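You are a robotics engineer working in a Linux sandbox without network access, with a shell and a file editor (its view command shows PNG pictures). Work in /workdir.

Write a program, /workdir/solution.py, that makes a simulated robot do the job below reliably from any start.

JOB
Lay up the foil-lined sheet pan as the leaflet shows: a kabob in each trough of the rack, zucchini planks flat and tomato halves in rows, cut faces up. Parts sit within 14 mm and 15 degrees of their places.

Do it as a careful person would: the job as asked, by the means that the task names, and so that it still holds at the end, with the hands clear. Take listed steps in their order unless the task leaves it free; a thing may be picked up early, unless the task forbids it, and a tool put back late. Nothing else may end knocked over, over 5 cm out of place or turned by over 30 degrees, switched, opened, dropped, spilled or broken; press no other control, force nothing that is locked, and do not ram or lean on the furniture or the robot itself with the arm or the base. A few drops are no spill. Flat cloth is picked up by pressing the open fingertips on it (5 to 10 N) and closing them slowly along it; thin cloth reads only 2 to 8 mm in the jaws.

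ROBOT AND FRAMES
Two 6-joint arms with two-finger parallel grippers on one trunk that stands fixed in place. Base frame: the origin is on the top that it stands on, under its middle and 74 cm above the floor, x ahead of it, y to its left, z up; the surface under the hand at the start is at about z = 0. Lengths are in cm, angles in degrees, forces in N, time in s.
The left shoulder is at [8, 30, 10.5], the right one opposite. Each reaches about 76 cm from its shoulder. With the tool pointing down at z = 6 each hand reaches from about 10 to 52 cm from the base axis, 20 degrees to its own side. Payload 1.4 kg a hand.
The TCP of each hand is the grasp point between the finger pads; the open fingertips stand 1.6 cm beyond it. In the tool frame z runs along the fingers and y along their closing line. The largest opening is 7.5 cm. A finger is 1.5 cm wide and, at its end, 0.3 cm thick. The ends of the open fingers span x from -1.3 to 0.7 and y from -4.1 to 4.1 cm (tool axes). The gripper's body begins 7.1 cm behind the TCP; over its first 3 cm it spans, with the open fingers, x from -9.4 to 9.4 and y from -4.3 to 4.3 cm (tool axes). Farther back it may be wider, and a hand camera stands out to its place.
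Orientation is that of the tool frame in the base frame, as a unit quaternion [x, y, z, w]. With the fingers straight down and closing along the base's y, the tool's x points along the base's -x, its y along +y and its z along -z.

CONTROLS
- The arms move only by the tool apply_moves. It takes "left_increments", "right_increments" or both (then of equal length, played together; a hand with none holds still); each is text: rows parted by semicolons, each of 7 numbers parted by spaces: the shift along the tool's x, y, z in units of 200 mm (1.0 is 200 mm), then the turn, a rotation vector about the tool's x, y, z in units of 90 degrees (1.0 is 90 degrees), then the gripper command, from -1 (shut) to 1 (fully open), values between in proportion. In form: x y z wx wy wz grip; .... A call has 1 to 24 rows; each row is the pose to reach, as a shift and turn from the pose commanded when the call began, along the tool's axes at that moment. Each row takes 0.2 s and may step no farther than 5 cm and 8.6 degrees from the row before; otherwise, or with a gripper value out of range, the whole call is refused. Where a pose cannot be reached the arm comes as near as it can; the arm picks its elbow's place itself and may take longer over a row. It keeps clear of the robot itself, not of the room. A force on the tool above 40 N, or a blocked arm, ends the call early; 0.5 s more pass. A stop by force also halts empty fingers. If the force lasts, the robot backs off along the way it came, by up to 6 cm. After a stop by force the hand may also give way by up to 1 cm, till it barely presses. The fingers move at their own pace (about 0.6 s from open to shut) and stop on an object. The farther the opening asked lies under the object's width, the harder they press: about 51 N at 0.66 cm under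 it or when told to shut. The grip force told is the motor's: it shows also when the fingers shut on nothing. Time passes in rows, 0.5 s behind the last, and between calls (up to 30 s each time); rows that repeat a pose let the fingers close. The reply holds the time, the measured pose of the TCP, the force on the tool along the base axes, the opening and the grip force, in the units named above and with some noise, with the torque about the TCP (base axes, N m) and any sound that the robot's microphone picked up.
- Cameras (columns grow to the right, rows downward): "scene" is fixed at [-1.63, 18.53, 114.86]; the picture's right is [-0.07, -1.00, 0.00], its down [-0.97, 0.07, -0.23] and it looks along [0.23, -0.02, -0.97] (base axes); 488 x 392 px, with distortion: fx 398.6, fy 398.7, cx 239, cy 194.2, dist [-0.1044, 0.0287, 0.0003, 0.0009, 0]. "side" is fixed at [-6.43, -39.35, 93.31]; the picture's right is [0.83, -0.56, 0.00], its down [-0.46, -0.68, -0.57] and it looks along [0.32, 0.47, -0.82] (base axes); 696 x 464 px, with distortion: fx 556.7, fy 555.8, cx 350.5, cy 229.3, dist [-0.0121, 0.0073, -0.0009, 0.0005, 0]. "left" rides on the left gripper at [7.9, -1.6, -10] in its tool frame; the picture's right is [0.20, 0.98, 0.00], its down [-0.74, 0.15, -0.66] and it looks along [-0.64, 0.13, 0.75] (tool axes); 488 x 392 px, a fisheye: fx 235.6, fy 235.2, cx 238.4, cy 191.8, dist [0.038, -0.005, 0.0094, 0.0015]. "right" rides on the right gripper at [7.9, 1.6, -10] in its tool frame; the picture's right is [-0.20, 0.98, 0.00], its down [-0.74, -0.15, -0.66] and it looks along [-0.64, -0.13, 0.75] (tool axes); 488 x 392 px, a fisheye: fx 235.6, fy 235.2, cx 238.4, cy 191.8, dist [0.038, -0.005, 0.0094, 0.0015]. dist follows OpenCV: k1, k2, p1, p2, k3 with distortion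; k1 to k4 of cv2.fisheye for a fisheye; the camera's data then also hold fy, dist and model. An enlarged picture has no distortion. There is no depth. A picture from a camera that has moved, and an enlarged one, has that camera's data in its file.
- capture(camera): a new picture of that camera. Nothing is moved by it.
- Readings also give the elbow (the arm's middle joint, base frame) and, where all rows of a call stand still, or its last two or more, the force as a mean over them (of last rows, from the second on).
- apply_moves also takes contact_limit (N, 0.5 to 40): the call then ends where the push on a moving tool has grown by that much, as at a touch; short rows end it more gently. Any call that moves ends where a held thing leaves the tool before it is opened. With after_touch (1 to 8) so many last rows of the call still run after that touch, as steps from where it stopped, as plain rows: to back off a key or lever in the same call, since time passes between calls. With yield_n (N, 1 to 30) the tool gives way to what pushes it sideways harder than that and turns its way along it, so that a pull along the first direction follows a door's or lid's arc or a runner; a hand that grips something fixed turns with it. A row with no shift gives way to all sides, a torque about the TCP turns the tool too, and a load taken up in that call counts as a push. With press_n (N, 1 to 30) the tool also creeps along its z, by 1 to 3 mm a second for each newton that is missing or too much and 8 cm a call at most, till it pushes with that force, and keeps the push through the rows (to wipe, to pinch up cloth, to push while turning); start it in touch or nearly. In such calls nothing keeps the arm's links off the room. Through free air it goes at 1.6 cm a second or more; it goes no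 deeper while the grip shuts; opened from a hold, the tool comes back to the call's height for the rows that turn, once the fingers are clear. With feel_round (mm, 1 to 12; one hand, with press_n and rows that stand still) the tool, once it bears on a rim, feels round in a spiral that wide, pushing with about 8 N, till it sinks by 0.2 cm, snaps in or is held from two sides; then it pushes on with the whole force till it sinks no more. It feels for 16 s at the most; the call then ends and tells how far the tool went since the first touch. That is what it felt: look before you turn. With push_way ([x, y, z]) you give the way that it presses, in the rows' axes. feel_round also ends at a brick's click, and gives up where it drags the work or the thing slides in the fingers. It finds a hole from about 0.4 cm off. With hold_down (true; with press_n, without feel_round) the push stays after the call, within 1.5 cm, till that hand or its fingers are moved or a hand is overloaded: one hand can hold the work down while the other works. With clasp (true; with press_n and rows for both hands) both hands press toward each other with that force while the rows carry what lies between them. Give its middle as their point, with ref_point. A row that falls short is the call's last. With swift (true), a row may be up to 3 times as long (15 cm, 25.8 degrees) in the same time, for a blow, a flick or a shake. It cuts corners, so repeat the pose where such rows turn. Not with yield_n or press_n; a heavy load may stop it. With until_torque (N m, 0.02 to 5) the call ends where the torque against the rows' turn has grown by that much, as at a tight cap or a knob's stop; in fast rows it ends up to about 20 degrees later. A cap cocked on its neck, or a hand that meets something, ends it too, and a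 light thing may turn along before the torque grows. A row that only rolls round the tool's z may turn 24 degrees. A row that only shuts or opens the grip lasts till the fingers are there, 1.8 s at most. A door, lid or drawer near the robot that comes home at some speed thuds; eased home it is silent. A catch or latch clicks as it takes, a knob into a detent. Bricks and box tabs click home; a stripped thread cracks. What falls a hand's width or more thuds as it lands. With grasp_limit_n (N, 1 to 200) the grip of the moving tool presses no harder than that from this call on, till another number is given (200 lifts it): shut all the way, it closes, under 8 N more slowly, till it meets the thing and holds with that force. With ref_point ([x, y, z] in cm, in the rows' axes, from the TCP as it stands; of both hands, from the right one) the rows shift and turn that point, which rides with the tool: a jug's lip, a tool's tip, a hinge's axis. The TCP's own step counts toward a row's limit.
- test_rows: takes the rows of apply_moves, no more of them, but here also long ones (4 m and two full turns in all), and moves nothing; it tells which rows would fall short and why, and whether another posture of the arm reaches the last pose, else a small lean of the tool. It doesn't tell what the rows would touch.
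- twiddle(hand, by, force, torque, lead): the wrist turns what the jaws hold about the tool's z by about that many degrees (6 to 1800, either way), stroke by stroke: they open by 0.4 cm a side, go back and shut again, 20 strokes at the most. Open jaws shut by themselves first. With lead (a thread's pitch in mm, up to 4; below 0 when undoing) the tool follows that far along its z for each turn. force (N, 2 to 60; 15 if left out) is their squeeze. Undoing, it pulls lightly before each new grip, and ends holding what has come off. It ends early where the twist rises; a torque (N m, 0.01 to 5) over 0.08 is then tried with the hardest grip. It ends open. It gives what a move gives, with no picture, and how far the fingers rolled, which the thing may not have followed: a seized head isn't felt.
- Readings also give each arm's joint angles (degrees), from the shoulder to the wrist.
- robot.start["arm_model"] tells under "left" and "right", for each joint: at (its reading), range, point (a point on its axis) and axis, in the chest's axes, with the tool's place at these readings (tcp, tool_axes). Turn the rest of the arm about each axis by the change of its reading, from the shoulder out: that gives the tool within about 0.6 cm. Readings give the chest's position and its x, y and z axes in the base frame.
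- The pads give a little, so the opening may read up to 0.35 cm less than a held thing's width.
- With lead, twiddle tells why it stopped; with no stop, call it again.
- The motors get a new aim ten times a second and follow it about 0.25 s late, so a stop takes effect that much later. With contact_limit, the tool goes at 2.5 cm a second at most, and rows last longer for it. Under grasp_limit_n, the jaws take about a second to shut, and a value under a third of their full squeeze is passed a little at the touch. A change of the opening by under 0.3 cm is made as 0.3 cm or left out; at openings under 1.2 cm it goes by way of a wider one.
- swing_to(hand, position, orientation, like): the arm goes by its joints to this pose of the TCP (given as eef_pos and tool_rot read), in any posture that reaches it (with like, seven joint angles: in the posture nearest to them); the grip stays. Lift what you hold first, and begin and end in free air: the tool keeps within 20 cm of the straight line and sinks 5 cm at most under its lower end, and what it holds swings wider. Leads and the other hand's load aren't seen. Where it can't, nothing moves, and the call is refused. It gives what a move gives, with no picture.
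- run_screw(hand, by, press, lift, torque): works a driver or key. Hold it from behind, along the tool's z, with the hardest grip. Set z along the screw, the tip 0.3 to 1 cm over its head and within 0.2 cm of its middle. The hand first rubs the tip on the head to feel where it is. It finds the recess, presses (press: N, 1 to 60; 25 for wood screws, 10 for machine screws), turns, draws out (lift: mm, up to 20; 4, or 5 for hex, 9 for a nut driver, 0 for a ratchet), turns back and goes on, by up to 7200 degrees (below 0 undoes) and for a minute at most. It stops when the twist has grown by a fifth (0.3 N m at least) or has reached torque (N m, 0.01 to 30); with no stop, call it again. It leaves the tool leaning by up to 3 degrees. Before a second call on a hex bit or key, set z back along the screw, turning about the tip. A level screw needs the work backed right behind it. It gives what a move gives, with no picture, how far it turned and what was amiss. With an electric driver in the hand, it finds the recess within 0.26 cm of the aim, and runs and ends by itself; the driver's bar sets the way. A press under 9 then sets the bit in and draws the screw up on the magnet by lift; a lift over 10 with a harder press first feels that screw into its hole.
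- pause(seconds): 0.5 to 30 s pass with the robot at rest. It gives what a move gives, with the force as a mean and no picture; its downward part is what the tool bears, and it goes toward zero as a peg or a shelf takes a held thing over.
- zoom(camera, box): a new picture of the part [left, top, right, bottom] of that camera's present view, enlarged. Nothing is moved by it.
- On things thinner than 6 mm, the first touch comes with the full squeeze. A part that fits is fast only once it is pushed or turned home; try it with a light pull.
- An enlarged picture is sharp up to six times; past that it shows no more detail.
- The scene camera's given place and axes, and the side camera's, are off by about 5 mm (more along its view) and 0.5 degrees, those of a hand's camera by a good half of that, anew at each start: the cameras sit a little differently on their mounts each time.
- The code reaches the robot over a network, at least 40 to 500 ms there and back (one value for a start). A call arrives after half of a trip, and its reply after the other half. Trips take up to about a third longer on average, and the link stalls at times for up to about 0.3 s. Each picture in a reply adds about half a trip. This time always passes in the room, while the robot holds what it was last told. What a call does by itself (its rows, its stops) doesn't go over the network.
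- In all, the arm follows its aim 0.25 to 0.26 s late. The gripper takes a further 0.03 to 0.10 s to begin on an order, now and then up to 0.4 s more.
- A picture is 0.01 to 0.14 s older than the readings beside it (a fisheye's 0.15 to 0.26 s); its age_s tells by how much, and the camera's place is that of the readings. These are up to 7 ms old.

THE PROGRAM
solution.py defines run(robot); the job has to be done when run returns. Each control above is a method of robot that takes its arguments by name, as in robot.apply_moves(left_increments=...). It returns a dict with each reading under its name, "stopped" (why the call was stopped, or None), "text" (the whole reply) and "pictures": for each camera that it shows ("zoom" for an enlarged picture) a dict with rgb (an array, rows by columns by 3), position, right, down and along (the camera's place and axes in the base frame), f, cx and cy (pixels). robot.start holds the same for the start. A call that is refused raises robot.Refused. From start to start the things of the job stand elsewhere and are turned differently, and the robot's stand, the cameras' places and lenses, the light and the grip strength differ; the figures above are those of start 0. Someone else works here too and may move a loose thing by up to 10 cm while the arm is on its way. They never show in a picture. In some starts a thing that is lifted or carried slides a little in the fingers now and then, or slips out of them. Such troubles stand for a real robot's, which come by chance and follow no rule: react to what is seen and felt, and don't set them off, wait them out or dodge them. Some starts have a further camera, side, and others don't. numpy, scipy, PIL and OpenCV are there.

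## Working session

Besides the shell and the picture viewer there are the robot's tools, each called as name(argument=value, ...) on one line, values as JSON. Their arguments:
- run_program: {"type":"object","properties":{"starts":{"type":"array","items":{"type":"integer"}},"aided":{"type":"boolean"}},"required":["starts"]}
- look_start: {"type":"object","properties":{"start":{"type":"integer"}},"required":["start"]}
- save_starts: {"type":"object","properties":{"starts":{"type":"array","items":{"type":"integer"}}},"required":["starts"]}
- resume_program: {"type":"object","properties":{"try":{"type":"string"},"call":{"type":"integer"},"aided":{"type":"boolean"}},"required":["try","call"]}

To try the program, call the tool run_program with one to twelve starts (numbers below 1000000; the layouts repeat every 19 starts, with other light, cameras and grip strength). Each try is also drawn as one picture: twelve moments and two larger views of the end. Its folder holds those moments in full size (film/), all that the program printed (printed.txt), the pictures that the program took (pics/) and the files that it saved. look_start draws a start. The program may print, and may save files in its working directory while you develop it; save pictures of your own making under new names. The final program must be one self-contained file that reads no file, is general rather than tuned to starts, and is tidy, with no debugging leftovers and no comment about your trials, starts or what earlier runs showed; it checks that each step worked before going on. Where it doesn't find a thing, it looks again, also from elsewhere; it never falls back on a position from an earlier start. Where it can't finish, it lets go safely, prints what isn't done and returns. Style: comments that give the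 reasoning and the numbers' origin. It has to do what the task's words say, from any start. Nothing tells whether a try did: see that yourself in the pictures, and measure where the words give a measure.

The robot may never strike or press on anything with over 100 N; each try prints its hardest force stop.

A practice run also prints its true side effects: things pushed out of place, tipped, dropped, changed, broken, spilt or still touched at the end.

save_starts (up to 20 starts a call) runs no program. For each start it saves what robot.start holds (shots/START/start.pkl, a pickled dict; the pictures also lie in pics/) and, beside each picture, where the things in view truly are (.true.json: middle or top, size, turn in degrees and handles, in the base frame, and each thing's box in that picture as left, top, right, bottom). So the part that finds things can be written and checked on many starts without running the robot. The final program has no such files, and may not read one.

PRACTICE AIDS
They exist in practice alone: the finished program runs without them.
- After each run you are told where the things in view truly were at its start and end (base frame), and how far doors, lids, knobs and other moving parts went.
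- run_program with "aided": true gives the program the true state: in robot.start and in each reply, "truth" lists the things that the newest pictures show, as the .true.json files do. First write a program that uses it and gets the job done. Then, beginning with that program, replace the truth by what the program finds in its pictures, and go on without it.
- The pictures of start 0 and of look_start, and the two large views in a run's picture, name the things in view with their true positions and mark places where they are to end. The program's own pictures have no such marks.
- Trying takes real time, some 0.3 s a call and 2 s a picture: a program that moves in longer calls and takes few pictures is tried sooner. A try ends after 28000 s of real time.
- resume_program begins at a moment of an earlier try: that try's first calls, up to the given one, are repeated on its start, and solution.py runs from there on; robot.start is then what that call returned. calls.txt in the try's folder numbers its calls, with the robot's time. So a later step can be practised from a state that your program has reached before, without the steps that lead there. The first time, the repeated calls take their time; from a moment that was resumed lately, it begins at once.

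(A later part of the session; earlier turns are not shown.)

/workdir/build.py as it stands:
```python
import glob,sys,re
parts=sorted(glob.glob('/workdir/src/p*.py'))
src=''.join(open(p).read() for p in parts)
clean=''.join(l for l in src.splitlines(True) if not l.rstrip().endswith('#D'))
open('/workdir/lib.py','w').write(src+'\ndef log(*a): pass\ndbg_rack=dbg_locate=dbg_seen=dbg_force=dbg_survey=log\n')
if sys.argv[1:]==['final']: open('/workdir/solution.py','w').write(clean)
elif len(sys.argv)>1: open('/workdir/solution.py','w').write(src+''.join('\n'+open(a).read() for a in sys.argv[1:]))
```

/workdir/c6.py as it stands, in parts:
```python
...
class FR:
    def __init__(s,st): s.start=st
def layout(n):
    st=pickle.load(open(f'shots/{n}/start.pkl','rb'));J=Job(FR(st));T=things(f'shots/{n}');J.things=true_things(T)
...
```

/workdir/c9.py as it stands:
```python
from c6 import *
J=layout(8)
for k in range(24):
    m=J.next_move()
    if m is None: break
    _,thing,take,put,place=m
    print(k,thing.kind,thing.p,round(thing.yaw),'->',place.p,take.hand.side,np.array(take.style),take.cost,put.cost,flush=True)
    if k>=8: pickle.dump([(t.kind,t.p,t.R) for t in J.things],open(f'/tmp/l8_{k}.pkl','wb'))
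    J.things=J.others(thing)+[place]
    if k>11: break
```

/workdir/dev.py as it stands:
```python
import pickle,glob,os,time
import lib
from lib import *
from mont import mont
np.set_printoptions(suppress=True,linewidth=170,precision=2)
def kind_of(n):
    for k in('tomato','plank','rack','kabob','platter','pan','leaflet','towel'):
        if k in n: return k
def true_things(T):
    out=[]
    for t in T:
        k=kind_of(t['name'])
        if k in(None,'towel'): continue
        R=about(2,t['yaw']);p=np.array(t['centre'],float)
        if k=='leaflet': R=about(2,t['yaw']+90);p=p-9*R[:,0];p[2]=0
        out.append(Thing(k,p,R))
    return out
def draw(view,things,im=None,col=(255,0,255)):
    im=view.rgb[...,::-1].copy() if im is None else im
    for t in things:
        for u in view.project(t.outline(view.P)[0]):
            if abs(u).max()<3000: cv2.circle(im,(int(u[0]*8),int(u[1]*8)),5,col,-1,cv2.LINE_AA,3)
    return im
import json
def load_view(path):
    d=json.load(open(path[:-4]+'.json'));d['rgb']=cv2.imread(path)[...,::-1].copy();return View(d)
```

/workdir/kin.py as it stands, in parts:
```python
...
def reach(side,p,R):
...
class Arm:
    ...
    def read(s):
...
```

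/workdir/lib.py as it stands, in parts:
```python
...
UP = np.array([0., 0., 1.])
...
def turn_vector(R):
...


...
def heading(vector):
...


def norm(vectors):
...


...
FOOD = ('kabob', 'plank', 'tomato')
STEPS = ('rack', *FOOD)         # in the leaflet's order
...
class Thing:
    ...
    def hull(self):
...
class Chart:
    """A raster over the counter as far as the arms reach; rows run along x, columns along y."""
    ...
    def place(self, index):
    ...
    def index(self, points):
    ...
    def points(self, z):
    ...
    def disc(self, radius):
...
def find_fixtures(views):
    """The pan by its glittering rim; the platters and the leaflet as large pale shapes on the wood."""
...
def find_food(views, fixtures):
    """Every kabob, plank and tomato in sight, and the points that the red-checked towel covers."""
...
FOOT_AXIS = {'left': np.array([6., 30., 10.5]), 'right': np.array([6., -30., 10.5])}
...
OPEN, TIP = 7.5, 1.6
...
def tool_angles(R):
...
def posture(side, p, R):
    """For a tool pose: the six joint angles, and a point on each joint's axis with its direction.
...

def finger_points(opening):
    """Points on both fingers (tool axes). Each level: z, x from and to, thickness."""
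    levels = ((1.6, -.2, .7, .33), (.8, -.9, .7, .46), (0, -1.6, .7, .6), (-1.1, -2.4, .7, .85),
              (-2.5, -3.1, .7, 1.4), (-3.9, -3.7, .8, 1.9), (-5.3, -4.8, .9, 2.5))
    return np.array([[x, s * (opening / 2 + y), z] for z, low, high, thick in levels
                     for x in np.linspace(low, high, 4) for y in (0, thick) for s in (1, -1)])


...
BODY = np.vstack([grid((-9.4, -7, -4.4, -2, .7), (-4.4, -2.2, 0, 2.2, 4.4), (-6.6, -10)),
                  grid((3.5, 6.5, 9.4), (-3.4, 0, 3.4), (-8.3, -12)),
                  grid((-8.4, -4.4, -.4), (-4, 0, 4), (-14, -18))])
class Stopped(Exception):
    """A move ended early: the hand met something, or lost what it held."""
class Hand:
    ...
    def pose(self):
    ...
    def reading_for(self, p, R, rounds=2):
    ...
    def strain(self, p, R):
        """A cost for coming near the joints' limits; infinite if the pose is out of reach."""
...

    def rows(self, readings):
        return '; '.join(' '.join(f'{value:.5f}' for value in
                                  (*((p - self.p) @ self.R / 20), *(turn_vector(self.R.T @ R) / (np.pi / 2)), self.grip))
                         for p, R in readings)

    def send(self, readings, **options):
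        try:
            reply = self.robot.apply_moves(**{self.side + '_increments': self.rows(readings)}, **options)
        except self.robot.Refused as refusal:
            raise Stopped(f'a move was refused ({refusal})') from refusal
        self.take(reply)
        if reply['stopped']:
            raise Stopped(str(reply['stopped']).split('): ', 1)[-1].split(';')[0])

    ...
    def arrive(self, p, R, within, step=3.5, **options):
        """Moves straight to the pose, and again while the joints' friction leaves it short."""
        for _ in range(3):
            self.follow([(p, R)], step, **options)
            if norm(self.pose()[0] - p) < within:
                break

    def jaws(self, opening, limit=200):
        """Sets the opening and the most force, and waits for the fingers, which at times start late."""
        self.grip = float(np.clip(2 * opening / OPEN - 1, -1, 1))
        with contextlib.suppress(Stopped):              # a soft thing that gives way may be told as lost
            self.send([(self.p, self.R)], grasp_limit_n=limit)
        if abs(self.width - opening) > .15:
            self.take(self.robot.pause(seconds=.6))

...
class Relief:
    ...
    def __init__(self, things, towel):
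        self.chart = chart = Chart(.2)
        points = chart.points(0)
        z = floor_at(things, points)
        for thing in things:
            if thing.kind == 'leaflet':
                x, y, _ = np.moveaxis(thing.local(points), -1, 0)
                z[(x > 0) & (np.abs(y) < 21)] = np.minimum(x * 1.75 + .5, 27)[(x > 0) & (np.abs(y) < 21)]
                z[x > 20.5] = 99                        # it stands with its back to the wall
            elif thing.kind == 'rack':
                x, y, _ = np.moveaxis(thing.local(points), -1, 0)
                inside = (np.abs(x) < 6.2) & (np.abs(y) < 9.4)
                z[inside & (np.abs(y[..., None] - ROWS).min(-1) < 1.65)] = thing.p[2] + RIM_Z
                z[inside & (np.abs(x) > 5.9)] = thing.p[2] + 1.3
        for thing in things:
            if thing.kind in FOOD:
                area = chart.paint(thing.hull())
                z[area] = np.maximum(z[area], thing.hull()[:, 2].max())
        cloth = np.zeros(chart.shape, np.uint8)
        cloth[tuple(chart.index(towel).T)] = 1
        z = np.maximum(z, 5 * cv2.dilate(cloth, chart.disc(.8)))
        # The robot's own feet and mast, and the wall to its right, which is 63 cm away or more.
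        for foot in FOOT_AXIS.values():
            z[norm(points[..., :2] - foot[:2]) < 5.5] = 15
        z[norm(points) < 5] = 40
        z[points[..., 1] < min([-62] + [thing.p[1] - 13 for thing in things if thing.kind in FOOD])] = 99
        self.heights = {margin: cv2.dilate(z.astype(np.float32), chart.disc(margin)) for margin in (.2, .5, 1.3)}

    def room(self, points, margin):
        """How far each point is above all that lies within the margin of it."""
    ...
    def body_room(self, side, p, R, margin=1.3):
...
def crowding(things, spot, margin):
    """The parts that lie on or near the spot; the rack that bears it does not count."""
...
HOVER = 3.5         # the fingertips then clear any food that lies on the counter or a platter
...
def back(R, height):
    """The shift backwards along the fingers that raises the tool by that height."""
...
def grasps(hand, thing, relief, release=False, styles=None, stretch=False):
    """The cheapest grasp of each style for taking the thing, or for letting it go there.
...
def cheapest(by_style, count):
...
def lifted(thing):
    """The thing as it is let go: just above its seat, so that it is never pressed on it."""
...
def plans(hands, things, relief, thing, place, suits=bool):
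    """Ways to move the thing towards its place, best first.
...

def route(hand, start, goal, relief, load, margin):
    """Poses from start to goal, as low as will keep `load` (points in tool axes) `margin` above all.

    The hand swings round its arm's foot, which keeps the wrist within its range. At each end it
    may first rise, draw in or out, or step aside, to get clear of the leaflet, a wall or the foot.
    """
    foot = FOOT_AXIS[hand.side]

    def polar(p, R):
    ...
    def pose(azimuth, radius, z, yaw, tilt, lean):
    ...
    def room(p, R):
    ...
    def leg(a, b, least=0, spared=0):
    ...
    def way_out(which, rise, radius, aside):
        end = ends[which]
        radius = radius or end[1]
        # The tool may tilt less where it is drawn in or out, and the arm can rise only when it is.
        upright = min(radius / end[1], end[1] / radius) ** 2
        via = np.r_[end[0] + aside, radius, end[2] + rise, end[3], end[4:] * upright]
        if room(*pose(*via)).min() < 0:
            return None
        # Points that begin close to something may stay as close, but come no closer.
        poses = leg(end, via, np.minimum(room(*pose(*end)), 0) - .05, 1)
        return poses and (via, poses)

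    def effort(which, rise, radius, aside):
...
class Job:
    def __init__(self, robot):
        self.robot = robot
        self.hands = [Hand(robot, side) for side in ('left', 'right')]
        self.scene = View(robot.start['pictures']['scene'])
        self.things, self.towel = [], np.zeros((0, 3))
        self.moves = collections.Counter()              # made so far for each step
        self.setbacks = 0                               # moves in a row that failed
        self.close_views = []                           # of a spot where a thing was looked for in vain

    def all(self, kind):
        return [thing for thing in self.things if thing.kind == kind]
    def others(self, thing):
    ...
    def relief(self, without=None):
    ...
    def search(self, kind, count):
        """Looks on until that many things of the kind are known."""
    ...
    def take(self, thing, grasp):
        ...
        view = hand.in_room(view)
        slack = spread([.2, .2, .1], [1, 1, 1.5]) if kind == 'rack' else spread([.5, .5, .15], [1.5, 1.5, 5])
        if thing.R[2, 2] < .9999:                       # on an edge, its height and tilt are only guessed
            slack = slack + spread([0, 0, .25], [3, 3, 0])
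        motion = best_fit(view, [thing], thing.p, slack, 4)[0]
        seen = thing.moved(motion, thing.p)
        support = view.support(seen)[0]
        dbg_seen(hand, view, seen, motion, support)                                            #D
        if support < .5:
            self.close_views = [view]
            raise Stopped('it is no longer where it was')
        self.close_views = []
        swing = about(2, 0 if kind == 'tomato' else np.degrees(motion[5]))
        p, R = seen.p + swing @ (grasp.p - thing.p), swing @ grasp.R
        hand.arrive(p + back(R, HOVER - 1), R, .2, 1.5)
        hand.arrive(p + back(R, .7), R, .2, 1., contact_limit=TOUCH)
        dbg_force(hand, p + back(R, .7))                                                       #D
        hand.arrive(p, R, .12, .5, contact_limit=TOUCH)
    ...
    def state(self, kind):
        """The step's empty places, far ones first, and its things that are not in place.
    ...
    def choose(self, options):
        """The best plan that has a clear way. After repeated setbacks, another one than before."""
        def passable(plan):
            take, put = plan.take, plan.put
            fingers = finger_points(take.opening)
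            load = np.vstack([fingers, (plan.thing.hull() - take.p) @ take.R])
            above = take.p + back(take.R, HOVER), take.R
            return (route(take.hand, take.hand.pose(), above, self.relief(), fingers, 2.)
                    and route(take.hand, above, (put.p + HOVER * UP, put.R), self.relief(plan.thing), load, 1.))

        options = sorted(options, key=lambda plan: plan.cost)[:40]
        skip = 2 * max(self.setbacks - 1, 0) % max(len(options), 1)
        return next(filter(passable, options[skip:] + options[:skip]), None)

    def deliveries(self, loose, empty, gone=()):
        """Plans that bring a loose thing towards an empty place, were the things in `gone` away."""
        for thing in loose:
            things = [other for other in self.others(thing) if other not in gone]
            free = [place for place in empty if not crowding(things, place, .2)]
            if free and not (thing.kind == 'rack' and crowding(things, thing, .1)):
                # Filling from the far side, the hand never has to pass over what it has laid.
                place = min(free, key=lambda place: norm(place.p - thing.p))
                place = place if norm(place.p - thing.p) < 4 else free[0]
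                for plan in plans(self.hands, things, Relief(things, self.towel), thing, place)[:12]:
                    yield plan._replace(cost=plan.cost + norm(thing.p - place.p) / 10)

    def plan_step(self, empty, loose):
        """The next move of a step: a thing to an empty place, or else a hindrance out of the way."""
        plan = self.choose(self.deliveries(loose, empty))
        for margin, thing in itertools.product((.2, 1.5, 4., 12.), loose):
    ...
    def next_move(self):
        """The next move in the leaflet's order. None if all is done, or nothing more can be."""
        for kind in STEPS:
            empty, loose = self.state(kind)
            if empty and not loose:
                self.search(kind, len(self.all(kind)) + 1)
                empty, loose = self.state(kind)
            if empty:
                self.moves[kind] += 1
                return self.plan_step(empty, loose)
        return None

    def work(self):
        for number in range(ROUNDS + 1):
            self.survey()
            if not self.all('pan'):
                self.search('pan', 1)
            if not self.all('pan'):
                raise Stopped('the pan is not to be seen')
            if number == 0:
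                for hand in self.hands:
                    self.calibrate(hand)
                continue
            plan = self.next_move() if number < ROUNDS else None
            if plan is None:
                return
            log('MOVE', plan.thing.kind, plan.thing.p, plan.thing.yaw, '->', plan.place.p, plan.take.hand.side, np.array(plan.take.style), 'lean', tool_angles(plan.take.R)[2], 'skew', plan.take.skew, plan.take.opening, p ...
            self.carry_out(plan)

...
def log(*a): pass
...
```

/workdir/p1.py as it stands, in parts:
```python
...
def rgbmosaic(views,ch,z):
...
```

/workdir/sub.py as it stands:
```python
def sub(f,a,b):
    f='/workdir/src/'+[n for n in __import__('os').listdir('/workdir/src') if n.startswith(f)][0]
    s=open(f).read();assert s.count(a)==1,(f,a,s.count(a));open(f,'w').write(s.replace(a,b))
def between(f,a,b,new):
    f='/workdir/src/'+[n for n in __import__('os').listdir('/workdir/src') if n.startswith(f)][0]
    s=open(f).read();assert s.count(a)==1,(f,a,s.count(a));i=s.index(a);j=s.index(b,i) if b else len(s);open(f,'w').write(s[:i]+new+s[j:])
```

```bash
cd /workdir && cat > t2.py <<'E'
from dev import *
import re
D=pickle.load(open('runs/033_start5/reach.pkl','rb'));X=[]
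for side,poses,text in D:
    m=re.search(r'fall short: row (\d+).*?\(row \d+: ([^;]*); short by ([\d.]+)',text)
    first=int(m[1])-1 if m else 99
    if m and 'body' not in m[2]: print(side,m[2],first,posture(side,*poses[first])[0]);continue
    if first<5: continue
    for i,(p,R) in enumerate(poses):
        if 4<=i<=first and (i>=first-1 or i==len(poses)-1): X.append((side,p,R,i==first,float(m[3]) if i==first else 0))
pickle.dump(X,open('reachX.pkl','wb'))
rows=[]
for side,p,R,bad,short in X:
    f=FOOT_AXIS[side];a,pts,_=posture(side,p,R);B=BODY@R.T+p;Fg=finger_points(7.5)@R.T+p
    rb=norm((B-f)[:,:2]);i=rb.argmin();sg=1 if side=='left' else -1
    rows.append((bad,short,sg*heading(p-f),norm((p-f)[:2]),rb[i],B[i,2],norm((Fg-f)[:,:2]).min(),norm(B[:,:2]).min(),*a[1:]))
rows=np.array(rows)
b=rows[rows[:,0]==1];print(len(b),len(rows));np.set_printoptions(precision=1)
b=b[np.argsort(-b[:,4])];print('bad short az r rbody z rfing rmast joints');print(b[:25]);print(b[25::6])
g=rows[rows[:,0]==0];print(np.percentile(g[:,4],[0,5,25,50]),np.percentile(b[:,4],[5,25,50,75,95]))
E
python3 t2.py
```

```text
right joint 4 at its end (1 is at the shoulder) 3 [ 78.63  32.82  80.59  90.8   -1.44 -32.89]
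left joint 4 at its end (1 is at the shoulder) 3 [ 11.1   36.1   79.29  92.63  11.16 -19.98]
right joint 4 at its end (1 is at the shoulder) 3 [74.87 35.33 81.3  90.74 18.87 -5.5 ]
left joint 4 at its end (1 is at the shoulder) 3 [100.53  41.51  71.74  98.91  -7.   -15.54]
left joint 6 at its end (1 is at the shoulder) 3 [117.99  12.33 111.91  67.12 -27.95  66.79]
left joint 4 at its end (1 is at the shoulder) 3 [-42.69  38.4   76.59  94.63  14.86   2.21]
right joint 4 at its end (1 is at the shoulder) 3 [ 41.38  38.82  75.03  95.61   5.99 -10.47]
right joint 4 at its end (1 is at the shoulder) 3 [  4.32  33.47  84.69  91.94  13.77 -48.83]
right joint 4 at its end (1 is at the shoulder) 3 [-70.    41.73  71.43  99.48   3.68  20.78]
right joint 4 at its end (1 is at the shoulder) 3 [49.22 31.49 82.66 90.01 -2.15 40.88]
right joint 4 at its end (1 is at the shoulder) 3 [-92.14  15.95  98.47  81.68 -29.   -94.28]
right joint 4 at its end (1 is at the shoulder) 3 [-50.04  33.38  83.47  89.65  14.61 -26.84]
left joint 4 at its end (1 is at the shoulder) 3 [-70.81  41.73  71.44  99.49   3.55  20.98]
left joint 4 at its end (1 is at the shoulder) 3 [ 52.05  37.67  77.71  93.7  -15.95  -0.21]
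right joint 4 at its end (1 is at the shoulder) 3 [ 27.59  41.19  72.38  99.25   0.28 -26.93]
right joint 6 at its end (1 is at the shoulder) 3 [-108.87   -9.91  124.55   49.24   -5.93  -74.82]
left joint 4 at its end (1 is at the shoulder) 3 [ 46.48  38.46  76.48  94.71 -14.76  -2.4 ]
right joint 4 at its end (1 is at the shoulder) 3 [-30.33  40.6   73.38  98.78   2.29 -30.06]
right joint 4 at its end (1 is at the shoulder) 3 [-70.35  38.75  75.13  95.54   6.15 -10.76]
left joint 4 at its end (1 is at the shoulder) 3 [-74.58  35.77  79.81  92.27 -11.63  20.89]
left joint 4 at its end (1 is at the shoulder) 3 [-82.58  33.07  80.08  90.07  -7.19 -19.82]
left joint 6 at its end (1 is at the shoulder) 3 [111.07   2.47 111.18  64.76   9.87  80.81]
left joint 4 at its end (1 is at the shoulder) 3 [-76.16  39.92  74.22  96.62  12.1    7.1 ]
left joint 4 at its end (1 is at the shoulder) 3 [-1.57 39.56 73.84 96.42 -3.42  5.94]
right joint 4 at its end (1 is at the shoulder) 3 [-47.91  32.75  80.53  89.49   8.59  16.5 ]
right joint 4 at its end (1 is at the shoulder) 3 [ 27.02  30.36  84.39  89.16   4.22 -45.52]
right joint 4 at its end (1 is at the shoulder) 3 [  3.86  36.36  78.9   92.91  10.78 -19.25]
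left joint 4 at its end (1 is at the shoulder) 3 [-82.66  39.25  75.59  97.58   5.46 -35.02]
right joint 4 at its end (1 is at the shoulder) 3 [-49.94  32.66  80.85  90.73  -0.83 -34.25]
right joint 4 at its end (1 is at the shoulder) 3 [-104.49   37.47   77.16   94.13    8.93  -15.79]
left joint 4 at its end (1 is at the shoulder) 3 [  0.9   32.97  80.22  89.88  -7.71 -18.6 ]
right joint 4 at its end (1 is at the shoulder) 3 [-71.68  41.72  71.43  99.33   5.02  18.68]
right joint 4 at its end (1 is at the shoulder) 3 [ 63.97  35.51  81.55  93.97 -11.31  44.56]
right joint 4 at its end (1 is at the shoulder) 3 [89.16 31.17 83.15 89.77 -2.79 42.31]
left joint 4 at its end (1 is at the shoulder) 3 [-40.05  39.88  73.33  96.78   1.15  -1.99]
right joint 4 at its end (1 is at the shoulder) 3 [-71.18  39.78  73.49  96.66  -2.15   3.72]
left joint 4 at its end (1 is at the shoulder) 3 [  8.46  33.22  79.93  90.81  -3.86 -27.47]
left joint 4 at its end (1 is at the shoulder) 3 [-62.88  35.22  81.47  90.6   19.    -5.74]
324 649
bad short az r rbody z rfing rmast joints
[[   1.     0.4  103.5   15.    12.4    9.3   10.3   41.6   -2.3  136.7   62.4    3.5  -66.7]
 [   1.     0.6  -77.3   15.    12.3    9.3   10.1    8.3   -4.3  138.5   62.2   -5.3   72.6]
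 [   1.     0.6   89.5   15.    12.2    9.3   10.1   42.8   -7.8  138.8   62.9   -1.8  -82.8]
 [   1.     0.5   86.7   17.    11.8   10.1   10.1   42.2  -20.9  146.5   52.9   30.    87. ]
 [   1.     0.6  -82.8   17.    11.7   11.    10.2   10.3  -21.9  145.9   50.6  -19.3  -73.8]
 [   1.     0.4   90.8   16.    11.6   10.1    9.9   39.4  -15.6  142.9   52.6    0.   -56.2]
 [   1.     0.6   82.6   16.    11.6    8.4    9.8   42.2  -19.   145.2   53.8    0.   -73.1]
 [   1.     0.9   99.    16.    11.6    8.2    9.7   41.9   -8.5  144.3   54.1   17.5  -59.8]
 [   1.     0.6   79.3   16.    11.6    8.4    9.7   42.1  -17.1  144.    53.1    0.   -63.8]
 [   1.     0.6   82.9   16.    11.5    8.4    9.7   42.1  -17.2  144.1   53.2    0.   -64.6]
 [   1.     0.9  -83.2   16.    11.5    8.5    9.7    9.7  -18.1  144.8   59.5  -29.4 -102.5]
 [   1.     0.6   80.    18.    11.4   14.2   10.6   40.8   -5.8  148.3   44.9   32.1  -49.9]
 [   1.     1.1  -69.8   14.    11.4    9.3    9.2    8.8   -9.5  140.1   63.1    2.8   78.6]
 [   1.     1.1   78.6   14.    11.3    8.8    9.2   41.3    6.2  138.6   63.4   17.4  -55.6]
 [   1.     1.   -67.    14.    11.3    9.3    9.2    9.4   -9.7  140.3   63.2   -2.5  -79.8]
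 [   1.     0.5   77.3   16.    11.2   11.5    9.4   41.3  -20.9  146.5   56.9   29.9   94.8]
 [   1.     0.8   87.    17.    11.2   10.1    9.9   39.1  -23.5  148.    50.5   29.6   79.9]
 [   1.     1.2   85.    15.    11.2   11.8    9.5   41.5   -3.6  140.3   57.   -14.6   45.8]
 [   1.     0.4   42.2   14.    11.2    8.8    9.    40.1   -7.2  141.    62.4    5.6  -73.6]
 [   1.     0.6   72.1   15.    10.8   13.7   10.4   40.9    7.7  135.1   61.1   18.7  -35.9]
 [   1.     1.    69.2   13.    10.7    9.1    8.5   40.8    0.6  138.4   63.8   -8.4   55.3]
 [   1.     0.4  -71.4   15.    10.6    8.4    8.8   12.3  -18.7  145.    53.7    0.   -58.2]
 [   1.     1.1  -67.3   15.    10.6    8.4    8.8   10.5  -21.8  146.9   54.9    0.   -72.8]
 [   1.     1.   -66.1   15.    10.6    8.4    8.8   10.6  -21.6  146.8   54.8    0.    72.2]
 [   1.     0.8  -80.    17.    10.6   17.6    9.9   11.2  -26.5  149.8   47.5  -28.7  -71.3]]
[[   1.     0.5   66.4   15.    10.5    8.5    8.7   40.   -20.5  146.3   60.9   29.3  103.6]
 [   1.     1.   -26.4   13.    10.2    9.1    8.    15.9   -3.8  142.5   62.7  -11.8   63.7]
 [   1.     1.2   77.4   15.    10.    10.1    9.2   38.8  -17.1  144.    53.1    0.   -50.2]
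 [   1.     1.2  101.1   14.     9.6   13.7    9.7   38.7    7.3  135.7   61.9   17.3  -32.5]
 [   1.     1.    60.7   14.     9.4   12.8    9.3   37.9   -2.2  139.2   58.7   12.6  -37.8]
 [   1.     1.1   62.9   18.     8.5    7.5   11.6   37.7  -30.8  152.5   39.   -23.5  -48.8]
 [   1.     0.5  -31.8   11.     8.3    9.4    6.1   14.4  -14.9  144.9   70.2  -26.4 -103.1]
 [   1.     2.5   81.5   22.     8.     6.5   16.1   38.   -30.5  155.5   22.2   -1.6  -28.9]
 [   1.     1.3   75.9   19.     7.7    7.5   13.    36.7  -29.8  152.4   35.2   20.8   41.1]
 [   1.     0.4   22.4   12.     7.7    8.4    5.9   31.8  -26.4  149.4   57.     0.    53.6]
 [   1.     1.     8.8   12.     7.6    8.2    5.8   27.6  -33.3  151.4   60.    -9.8  -78.8]
 [   1.     0.6  -10.    12.     7.6    8.4    5.7   22.9  -27.8  150.1   57.7    0.    59.6]
 [   1.     1.1   14.7   12.     7.5    8.5    5.6   31.   -29.4  151.1   65.4   29.2  104.2]
 [   1.     0.5   44.8   15.     7.3   12.6    8.3   32.7  -28.2  151.7   47.2   10.5  -41.8]
 [   1.     0.9   -5.4   12.     7.2   11.5    5.5   25.1  -33.2  151.3   58.     9.2   67.4]
 [   1.     0.5   89.3   16.     7.     4.3    9.7   35.3  -37.2  155.    43.3   23.8   49.8]
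 [   1.     1.2   15.6   11.     6.8    8.4    4.9   27.2  -22.9  150.1   59.1    7.7  -50.3]
 [   1.     0.8  -27.6   16.     6.7   10.1   15.2   25.8   -9.8  138.6   51.2    0.    -4.2]
 [   1.     0.5   27.5   15.     6.6   10.5   13.4   32.1   -2.2  136.    56.1  -14.1   -0.7]
 [   1.     0.6  -54.5   16.     6.5   18.1    8.1   12.7  -45.2  158.7   46.1   26.3   76.5]
 [   1.     0.4   25.4   19.     6.4   10.9   15.6   34.2  -16.5  144.    40.    11.8  -12.6]
 [   1.     1.2  -39.1   12.     6.3   11.     5.3   15.4  -38.8  153.6   56.9  -18.2  -64.9]
 [   1.     0.5  -44.1   18.     6.2   12.    15.6   20.8  -15.7  142.    44.    -2.5  -14.1]
 [   1.     0.9   83.9   19.     6.1    9.9   16.6   36.4  -24.1  148.    36.     0.8    2.2]
 [   1.     0.5   67.8   12.     6.    13.3   11.3   36.4    5.   133.7   63.7    9.4   14.5]
 [   1.     1.2  -57.8   12.     5.9   12.5   10.7   19.2    3.8  134.9   62.7   11.7    8.7]
 [   1.     1.    48.7   17.     5.8   12.    15.3   34.3  -18.3  143.8   44.6   -0.8   -4.6]
 [   1.     1.    65.    19.     5.7    9.9   15.9   36.   -23.8  147.9   36.4   -4.4  -12.1]
 [   1.     0.4  -26.2   12.     5.6   18.9    5.8   22.2  -40.6  154.3   55.3  -16.8  -56. ]
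 [   1.     0.5   14.8   14.     5.6   11.6   11.6   34.1   -5.   137.4   57.1   -3.3   19. ]
 [   1.     0.6   75.1   13.     5.4    7.4    7.4   32.8  -39.   153.9   51.3   14.7   46. ]
 [   1.     1.3  -53.6   12.     5.3   12.8    8.9   10.8   -0.1  137.4   61.4   -7.1   20.1]
 [   1.     0.9   96.    12.     5.2   12.8    9.9   35.8    1.9  135.5   62.1    4.2  -11.6]
 [   1.     1.1  101.    15.     5.2   10.1   12.6   35.   -13.   141.1   51.9    0.   -20.3]
 [   1.     1.    20.2   12.     5.1   12.8    9.3   33.8    0.9  136.5   61.7   -5.9   16.6]
 [   1.     0.9   45.9   15.     5.    16.2    7.2   30.1  -52.1  160.6   47.2   22.8   67. ]
 [   1.     0.9   17.6   13.     4.9   15.     8.2   29.5   -7.7  145.    55.3   20.9  -21.9]
 [   1.     0.7   -5.3   11.     4.8   15.2    7.6   26.5  -14.8  145.2   58.4   -4.9   29.1]
 [   1.     2.3  105.2   19.     4.6    7.5   14.6   35.1  -34.1  155.    31.2   11.5   20.5]
 [   1.     1.3    4.4   19.     4.5    7.5   15.    32.4  -34.6  155.3   30.7   -9.4  -16.7]
 [   1.     0.5    2.7   12.     4.4   12.6    5.8   24.5  -35.1  154.6   52.9  -11.8   33.2]
 [   1.     1.3    6.9    8.     4.1   16.9    3.7   29.6   -2.2  146.2   63.4  -12.8   23.1]
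 [   1.     1.3   63.6   17.     3.7    9.9   14.    34.3  -29.7  150.8   39.3    4.2   11.8]
 [   1.     1.3    5.2   10.     3.4   14.1    3.5   19.7  -21.4  154.4   58.3   21.6  -25.5]
 [   1.     1.2  -72.    11.     3.1   15.     6.2   19.8  -12.3  148.6   57.1  -20.3   19.3]
 [   1.     1.1  -31.3   11.     2.9   11.6    9.7   24.3  -10.9  142.3   58.5    1.5   -8.5]
 [   1.     1.   -13.3    7.     2.4   16.3    3.3   24.3  -13.4  148.8   63.2   -7.5   21.2]
 [   1.     0.6   57.7   12.     2.1   10.1   10.2   32.3  -20.6  146.2   54.4    0.   -16.8]
 [   1.     0.4   70.8   16.     1.7    7.5   11.9   32.   -44.7  158.3   38.4   11.5   20.6]
 [   1.     0.4  -55.6    9.     1.3   13.5    5.2   22.   -25.7  152.8   59.   -16.1   13.8]]
[0.9 3.1 5.8 7.2] [ 2.1  4.8  6.1  7.6 11.2]
```

```bash
cd /workdir && cat > t3.py <<'E'
from dev import *
X=pickle.load(open('reachX.pkl','rb'))
im=np.full((600,1200,3),255,np.uint8)
for side,p,R,bad,short in X:
    if bad: continue
    f=FOOT_AXIS[side];sg=1 if side=='left' else -1
    P=np.vstack([BODY,finger_points(7.5)])@R.T+p-[*f[:2],0]
    for q in P:
        if q[2]<3.5: cv2.circle(im,(int(300-sg*q[1]*18),int(400-q[0]*18)),1,(0,0,255) if q[2]<1.5 else (0,160,0),-1)
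        else: cv2.circle(im,(int(600+norm(q[:2])*25),int(590-q[2]*25)),1,(255,0,0),-1)
for k in range(-15,16,5):
    cv2.line(im,(300+k*18,0),(300+k*18,600),(200,200,200));cv2.line(im,(0,400+k*18),(600,400+k*18),(200,200,200))
for k in range(0,25,5):
    cv2.line(im,(600+k*25,0),(600+k*25,600),(200,200,200));cv2.line(im,(600,590-k*25),(1200,590-k*25),(200,200,200))
s=cv2.imread('runs/027_start5/011_survey.jpg');s=cv2.resize(s,None,fx=1200/s.shape[1],fy=1200/s.shape[1])
cv2.imwrite('v/m.png',np.vstack([im,s[300:]]))
E
python3 t3.py
```

```text
(no output)
```

View /workdir/v/m.png

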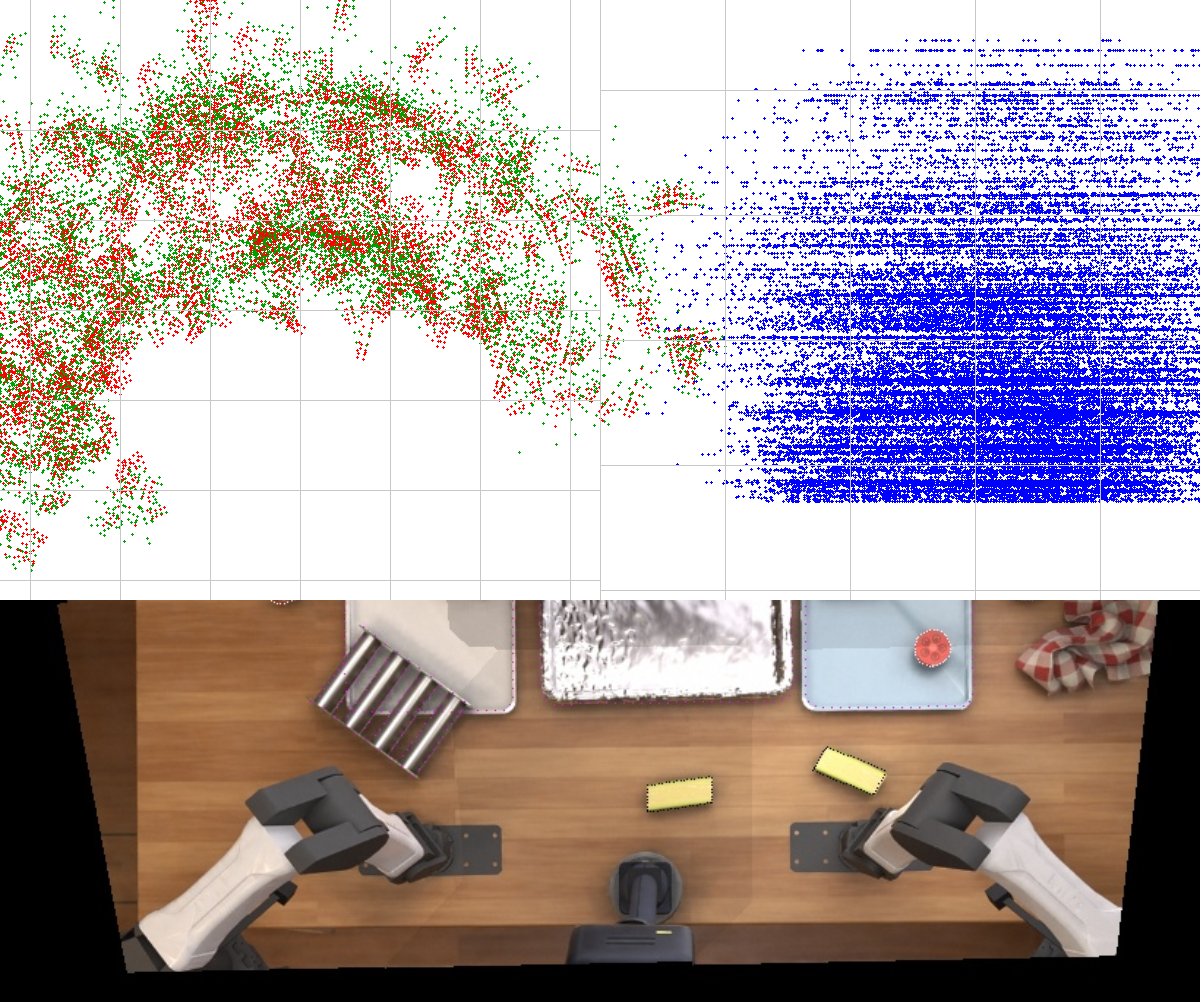

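```bash
cd /workdir && python3 - <<'E'
from sub import *
sub('p5','''        # The robot's own feet and mast, and the wall to its right, which is 63 cm away or more.
        for foot in FOOT_AXIS.values():
''','''        # The robot's own base plates, feet and mast, and the wall to its right (63 cm away or more).
        for foot in FOOT_AXIS.values():
            z[(np.abs(points[..., :2] - foot[:2]) < (4.5, 10.5)).all(-1)] = 3
''')
between('p4','''    def rows(self, readings):''','''    def send(self''','''    def rows(self, readings, grip):
        rows = ((*((p - self.p) @ self.R / 20), *(turn_vector(self.R.T @ R) / (np.pi / 2)), grip) for p, R in readings)
        return {self.side + '_increments': '; '.join(' '.join(f'{value:.5f}' for value in row) for row in rows)}

    def would_reach(self, poses, opening):
        """Whether the robot, which keeps a margin from itself, would go through all the poses."""
        try:
            reply = self.robot.test_rows(**self.rows([self.reading_for(*pose) for pose in poses], grip_for(opening)))
        except self.robot.Refused:
            return False
        return not any('short' in key for key in reply)

''')
sub('p4',"self.robot.apply_moves(**{self.side + '_increments': self.rows(readings)}, **options)","self.robot.apply_moves(**self.rows(readings, self.grip), **options)")
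sub('p4',"        self.grip = float(np.clip(2 * opening / OPEN - 1, -1, 1))\n","        self.grip = grip_for(opening)\n")
sub('p4','''def finger_points(opening):''','''def grip_for(opening):
    return float(np.clip(2 * opening / OPEN - 1, -1, 1))


def finger_points(opening):''')
sub('p4','''            if norm(self.pose()[0] - p) < within:
                break
''','''            if norm(self.pose()[0] - p) < within:
                return
        if norm(self.pose()[0] - p) > .6:
            raise Stopped('the arm cannot get there')
''')
between('p6','''        def passable(plan):''','''    def deliveries(self''','''        options = sorted(options, key=lambda plan: plan.cost)[:40]
        skip = 2 * max(self.setbacks - 1, 0) % max(len(options), 1)
        doubtful = None
        for plan in options[skip:] + options[:skip]:
            hand, take, put = plan.take.hand, plan.take, plan.put
            fingers = finger_points(take.opening)
            load = np.vstack([fingers, (plan.thing.hull() - take.p) @ take.R])
            above = take.p + back(take.R, HOVER), take.R
            there = route(hand, hand.pose(), above, self.relief(), fingers, 2.)
            onward = there and route(hand, above, (put.p + HOVER * UP, put.R), self.relief(plan.thing), load, 1.)
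            if onward:
                poses = [*thinned(there, 10), (take.p, take.R), above, *thinned(onward, 10), (put.p, put.R)]
                if hand.would_reach(poses, take.opening):
                    return plan
                log('  doubtful', plan.thing.p, np.array(take.style))                          #D
                doubtful = doubtful or plan
        return doubtful

''')
sub('p5','''def route(hand,''','''def thinned(poses, count):
    """That many of the poses, evenly spread and ending with the last."""
    return [poses[k * (len(poses) - 1) // count] for k in range(1, count + 1)]


def route(hand,''')
s=open('c6.py').read()
s=s.replace("    def __init__(s,st): s.start=st","    def __init__(s,st): s.start=st\n    def test_rows(s,**k): return {}")
open('c6.py','w').write(s)
E
python3 build.py && time python3 c9.py
```

```text
0 rack [32.6 49.5  1.7] 0 -> [37.34 25.69  1.7 ] left [0.   0.   0.   2.36 1.  ] 0.0 0.0
1 kabob [46.9  46.8   1.95] 2 -> [44.42 25.32  2.9 ] left [10.   0.   0.   0.   0.9] 0.1111111111111111 0.29214297510083326
2 kabob [47.2  53.    1.95] 15 -> [39.7  25.56  2.9 ] left [10.   0.   0.   0.   0.9] 0.1111111111111111 0.29214297510083326
3 kabob [52.8  68.3   1.55] -138 -> [34.99 25.81  2.9 ] left [36.   0.   0.   0.   0.9] 1.44 1.9773014329121625
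4 kabob [60.9  51.5   1.55] -84 -> [30.27 26.06  2.9 ] left [0.  0.  0.  0.  0.6] 4.000293127875563 0.45000000000000007
5 plank [15.  11.3  0.9] 114 -> [44.1  13.17  1.3 ] left [0. 0. 0. 0. 1.] 0.0 0.0
6 plank [42.7 -9.2  1.3] -88 -> [39.18 13.43  1.3 ] left [25.  0.  0.  0.  1.] 0.7142019445275128 1.1257678314929558
7 plank [49.3 -8.4  1.3] -95 -> [34.24 13.68  1.3 ] right [25.  0.  0.  0.  1.] 0.954201944527513 0.6944444444444445
8 plank [34.24 13.68  1.3 ] 87 -> [19.  12.5  0.9] left [0. 0. 0. 0. 1.] 1.335 0.0
9 plank [19.  12.5  0.9] 90 -> [34.24 13.68  1.3 ] left [0. 0. 0. 0. 1.] 0.0 0.0
10 plank [34.24 13.68  1.3 ] 87 -> [19.  12.5  0.9] left [0. 0. 0. 0. 1.] 1.335 0.0
11 plank [19.  12.5  0.9] 90 -> [34.24 13.68  1.3 ] left [0. 0. 0. 0. 1.] 0.0 0.0
12 plank [34.24 13.68  1.3 ] 87 -> [19.  12.5  0.9] left [0. 0. 0. 0. 1.] 1.335 0.0
real	1m51.183s
user	1m47.519s
sys	0m0.237s
```

```bash
cd /workdir && cat > c10.py <<'E'
from c6 import *
J=layout(8);J.things=[Thing(*t) for t in pickle.load(open('/tmp/l8_8.pkl','rb'))]
print([(t.kind,t.p.round(1).tolist(),round(t.yaw)) for t in J.things])
empty,loose=J.state('plank');thing=loose[0];place=empty[0];rel=J.relief(thing)
print(place.p,place.yaw)
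for h in J.hands:
    g=grasps(h,lifted(place),rel,True);print(h.side,[(np.array(s),round(g[s].cost,1)) for s in cheapest(g,5)])
    g=grasps(h,thing,rel);print(' take',[(np.array(s),round(g[s].cost,1)) for s in cheapest(g,3)])
ch=rel.chart;i0=ch.index(place.p)
print(rel.heights[.2][i0[0]-22:i0[0]+22,i0[1]].round(1))
print(ch.place([i0[0]-22,i0[1]]))
E
python3 c10.py
```

```text
[('pan', [36.9, 17.2, 1.2], -3), ('plank', [41.4, -32.3, 0.9], -5), ('tomato', [13.7, -2.7, 1.2], -66), ('tomato', [60.7, -8.5, 1.2], 53), ('tomato', [35.2, -11.3, 1.5], -24), ('platter', [39.4, -13.5, 0.6], -90), ('platter', [39.4, 49.5, 0.6], -90), ('leaflet', [56.2, 18.4, 0.0], 0), ('rack', [37.3, 25.7, 1.7], 87), ('kabob', [44.4, 25.3, 2.9], 87), ('kabob', [39.7, 25.6, 2.9], 87), ('kabob', [35.0, 25.8, 2.9], 87), ('kabob', [30.3, 26.1, 2.9], 87), ('plank', [44.1, 13.2, 1.3], 87), ('plank', [39.2, 13.4, 1.3], 87), ('plank', [34.2, 13.7, 1.3], 87)]
[29.32 13.94  1.3 ] 87.0
left [(array([-10.,   0.,   0.,   0.,   1.]), np.float64(0.4)), (array([0., 0., 0., 0., 1.]), np.float64(0.4)), (array([-10.  ,   0.  ,   0.  ,   0.  ,   0.75]), np.float64(0.5)), (array([0.  , 0.  , 0.  , 0.  , 0.75]), np.float64(0.5)), (array([ 0., -7.,  0.,  0.,  1.]), np.float64(0.6))]
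 take []
right [(array([18.,  0.,  0.,  0.,  1.]), np.float64(0.6)), (array([18.  ,  0.  ,  0.  ,  0.  ,  0.75]), np.float64(0.7)), (array([10., -7.,  0.,  0.,  1.]), np.float64(0.8)), (array([25.,  0.,  0.,  0.,  1.]), np.float64(0.9)), (array([25.  ,  0.  ,  0.  ,  0.  ,  0.75]), np.float64(1.1))]
 take []
[2.4 2.4 2.4 2.4 2.4 1.9 1.4 0.9 0.4 0.4 0.4 0.4 0.4 0.4 0.4 0.4 0.4 0.4 0.4 0.4 0.4 0.4 0.4 0.4 0.4 0.4 0.4 0.4 0.4 0.4 0.4 0.4 0.4 0.4 0.4 0.4 2.2 2.2 2.2 2.2 2.2 2.2
 2.2 2.2]
[25. 14.]
```

```bash
cd /workdir && cat >> c10.py <<'E'
P=list(J.deliveries(loose,empty));print(len(P))
for plan in P[:5]:
    hand,take,put=plan.take.hand,plan.take,plan.put
    fingers=finger_points(take.opening);load=np.vstack([fingers,(plan.thing.hull()-take.p)@take.R]);above=take.p+back(take.R,HOVER),take.R
    print(hand.side,np.array(take.style),take.skew,take.opening,take.cost,plan.place.p,route(hand,hand.pose(),above,J.relief(),fingers,2.) is not None,route(hand,above,(put.p+HOVER*UP,put.R),J.relief(plan.thing),load,1.) is not None)
v=J.scene;J.things=[];fx=find_fixtures([v]);food,towel=find_food([v],fx)
ch=Chart(.1,(20,-65),(60,-10));from p1 import rgbmosaic
im=rgbmosaic([v],ch,2);im[tuple(ch.index(towel).T)]=(255,255,0);cv2.imwrite('v/m.png',cv2.resize(im[::-1,::-1],None,fx=1.5,fy=1.5))
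E
python3 c10.py | tail -6
```

```text
12
right [0.  0.  2.8 0.  1. ] 32 7.5 5.026666666666666 [19.   5.   0.9] False True
right [0.  0.  2.8 0.  1. ] 32 7.5 5.026666666666666 [19.   7.5  0.9] False True
right [0.  0.  2.8 0.  1. ] 32 7.5 5.026666666666666 [16.5  5.   0.9] False True
right [0.  0.  2.8 0.  1. ] 32 7.5 5.026666666666666 [16.5  7.5  0.9] False True
right [0.  0.  2.8 0.  1. ] 32 7.5 5.026666666666666 [16.5  7.5  0.9] False True
```

View /workdir/v/m.png

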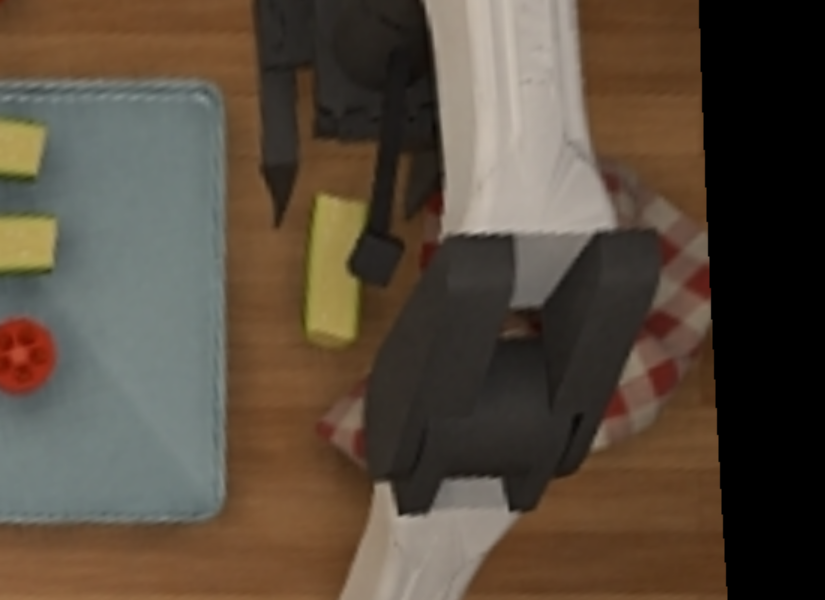

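```bash
cd /workdir && cat > c11.py <<'E'
from c6 import *
J=layout(8);J.things=[Thing(*t) for t in pickle.load(open('/tmp/l8_8.pkl','rb'))]
empty,loose=J.state('plank');plan=next(J.deliveries(loose,empty));take=plan.take;h=take.hand;rel=J.relief()
p,R=take.p+back(take.R,HOVER),take.R
print(p,tool_angles(R),posture('right',p,R)[0])
for dz in (0,1,2,3.5,5,8):
    q=p+dz*UP;print(dz,h.strain(q,R),rel.room(finger_points(7.5)@R.T+q,1.3).min(),rel.body_room('right',q,R).min(),posture('right',q,R)[0])
E
python3 c11.py
```

```text
[ 44.28 -32.5    5.6 ] (np.float64(27.0), np.float64(-0.0), np.float64(0.0)) [-0.69 34.88 74.61 70.5   0.   27.69]
0 0.0 -1.0000000000000004 7.199999999999999 [-0.69 34.88 74.61 70.5   0.   27.69]
1 0.0 0.0 8.2 [-0.69 34.68 72.66 72.66  0.   27.69]
2 0.0 1.0 9.2 [-0.69 34.57 70.56 74.87  0.   27.69]
3.5 0.0 2.5 10.7 [-0.69 34.6  67.11 78.29  0.   27.69]
5 0.229881452128496 4.0 12.2 [-0.69 34.88 63.25 81.88  0.   27.69]
8 inf 7.0 15.2 [-0.69 36.41 53.84 89.75  0.   27.69]
```

```bash
cd /workdir && python3 - <<'E'
from sub import *
sub('p5','''        z = np.maximum(z, 5 * cv2.dilate(cloth, chart.disc(.8)))
''','''        cloth = cv2.dilate(cloth, chart.disc(.8))       # the crumpled towel is 4 cm high, less at its hem
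        z = np.maximum(z, cloth * np.minimum(1.5 + 1.5 * chart.cell * cv2.distanceTransform(cloth, cv2.DIST_L2, 3), 4.5))
''')
sub('p5','''        poses = leg(end, via, np.minimum(room(*pose(*end)), 0) - .05, 1)
        return poses and (via, poses)
''','''        least, raised = np.minimum(room(*pose(*end)), 0) - .05, end + [0, 0, rise, 0, 0, 0]
        poses = leg(end, via, least, 1)
        if not poses:
            up = leg(end, raised, least, 1)
            onward = up and leg(raised, via, least)
            poses = onward and up + onward[1:]
        return poses and (via, poses)
''')
between('p6','''    def deliveries(self, loose, empty, gone=()):''','''    def work(self):''','''    def deliveries(self, loose, empty):
        """Plans that bring a loose thing towards an empty place."""
        for thing in loose:
            things = self.others(thing)
            free = [place for place in empty if not crowding(things, place, .2)]
            if free and not (thing.kind == 'rack' and crowding(things, thing, .1)):
                # Filling from the far side, the hand never has to pass over what it has laid.
                place = min(free, key=lambda place: norm(place.p - thing.p))
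                place = place if norm(place.p - thing.p) < 4 else free[0]
                for plan in plans(self.hands, things, self.relief(thing), thing, place)[:12]:
                    yield plan._replace(cost=plan.cost + norm(thing.p - place.p) / 10)

    def plan_step(self, empty, loose):
        """The next move of a step: a thing to an empty place, or else a hindrance out of its way."""
        plan = self.choose(self.deliveries(loose, empty))
        for margin, thing in itertools.product((.2, 1.5, 4., 12.), loose):
            if plan is not None:
                break
            spots = [thing] + empty
            near = {other for spot in spots for other in crowding(self.others(thing), spot, margin) if other.kind in FOOD}
            cleared = copy.copy(self)
            cleared.things = [other for other in self.things if other not in near]
            if near and cleared.choose(cleared.deliveries([thing], empty)):
                self.hindered = thing
                plan = self.choose(
                    option for other in near
                    for option in plans(self.hands, self.others(other), self.relief(other), other, None,
                                        lambda aside: not crowding(spots, aside, margin + 1))[:4])
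        return plan

    def next_move(self):
        """The next move in the leaflet's order. None if all is done, or nothing more can be."""
        hindered, self.hindered = self.hindered, None
        for kind in STEPS:
            empty, loose = self.state(kind)
            if hindered is not None and self.all('rack'):       # it goes first, or its hindrance would come back
                empty, loose = self.state(hindered.kind)
                loose = [thing for thing in loose if norm(thing.p - hindered.p) < 3]
                if empty and loose:
                    return self.plan_step(empty, loose)
            if empty and not loose:
                self.search(kind, len(self.all(kind)) + 1)
                empty, loose = self.state(kind)
            if empty:
                self.moves[kind] += 1
                return self.plan_step(empty, loose)
        return None

''')
between('p6','''        hindered, self.hindered = self.hindered, None''','''            if empty and not loose:
                self.search''','''        hindered, self.hindered = self.hindered, None
        if hindered is not None and self.all('rack'):   # it goes first, or its hindrance would come back
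            empty, loose = self.state(hindered.kind)
            loose = [thing for thing in loose if norm(thing.p - hindered.p) < 3]
            if empty and loose:
                return self.plan_step(empty, loose)
        for kind in STEPS:
            empty, loose = self.state(kind)
''')
sub('p6','''        self.close_views = []                           # of a spot where a thing was looked for in vain
''','''        self.close_views = []                           # of a spot where a thing was looked for in vain
        self.hindered = None                            # the thing for which the last move made room
''')
sub('p6','''        if support < .5:
            self.close_views''','''        if support < (.35 if self.setbacks else .5):    # surveyed here twice, it is just hard to see
            self.close_views''')
E
python3 build.py && (python3 -u c6.py 8 0 1 2 3 4 5 6 7 > o1.txt 2>&1 &) ; (python3 -u c6.py 9 10 11 12 13 14 15 16 17 18 > o2.txt 2>&1 &); python3 build.py shim.py; sleep 5; cat o1.txt
```

```text
== 8
```

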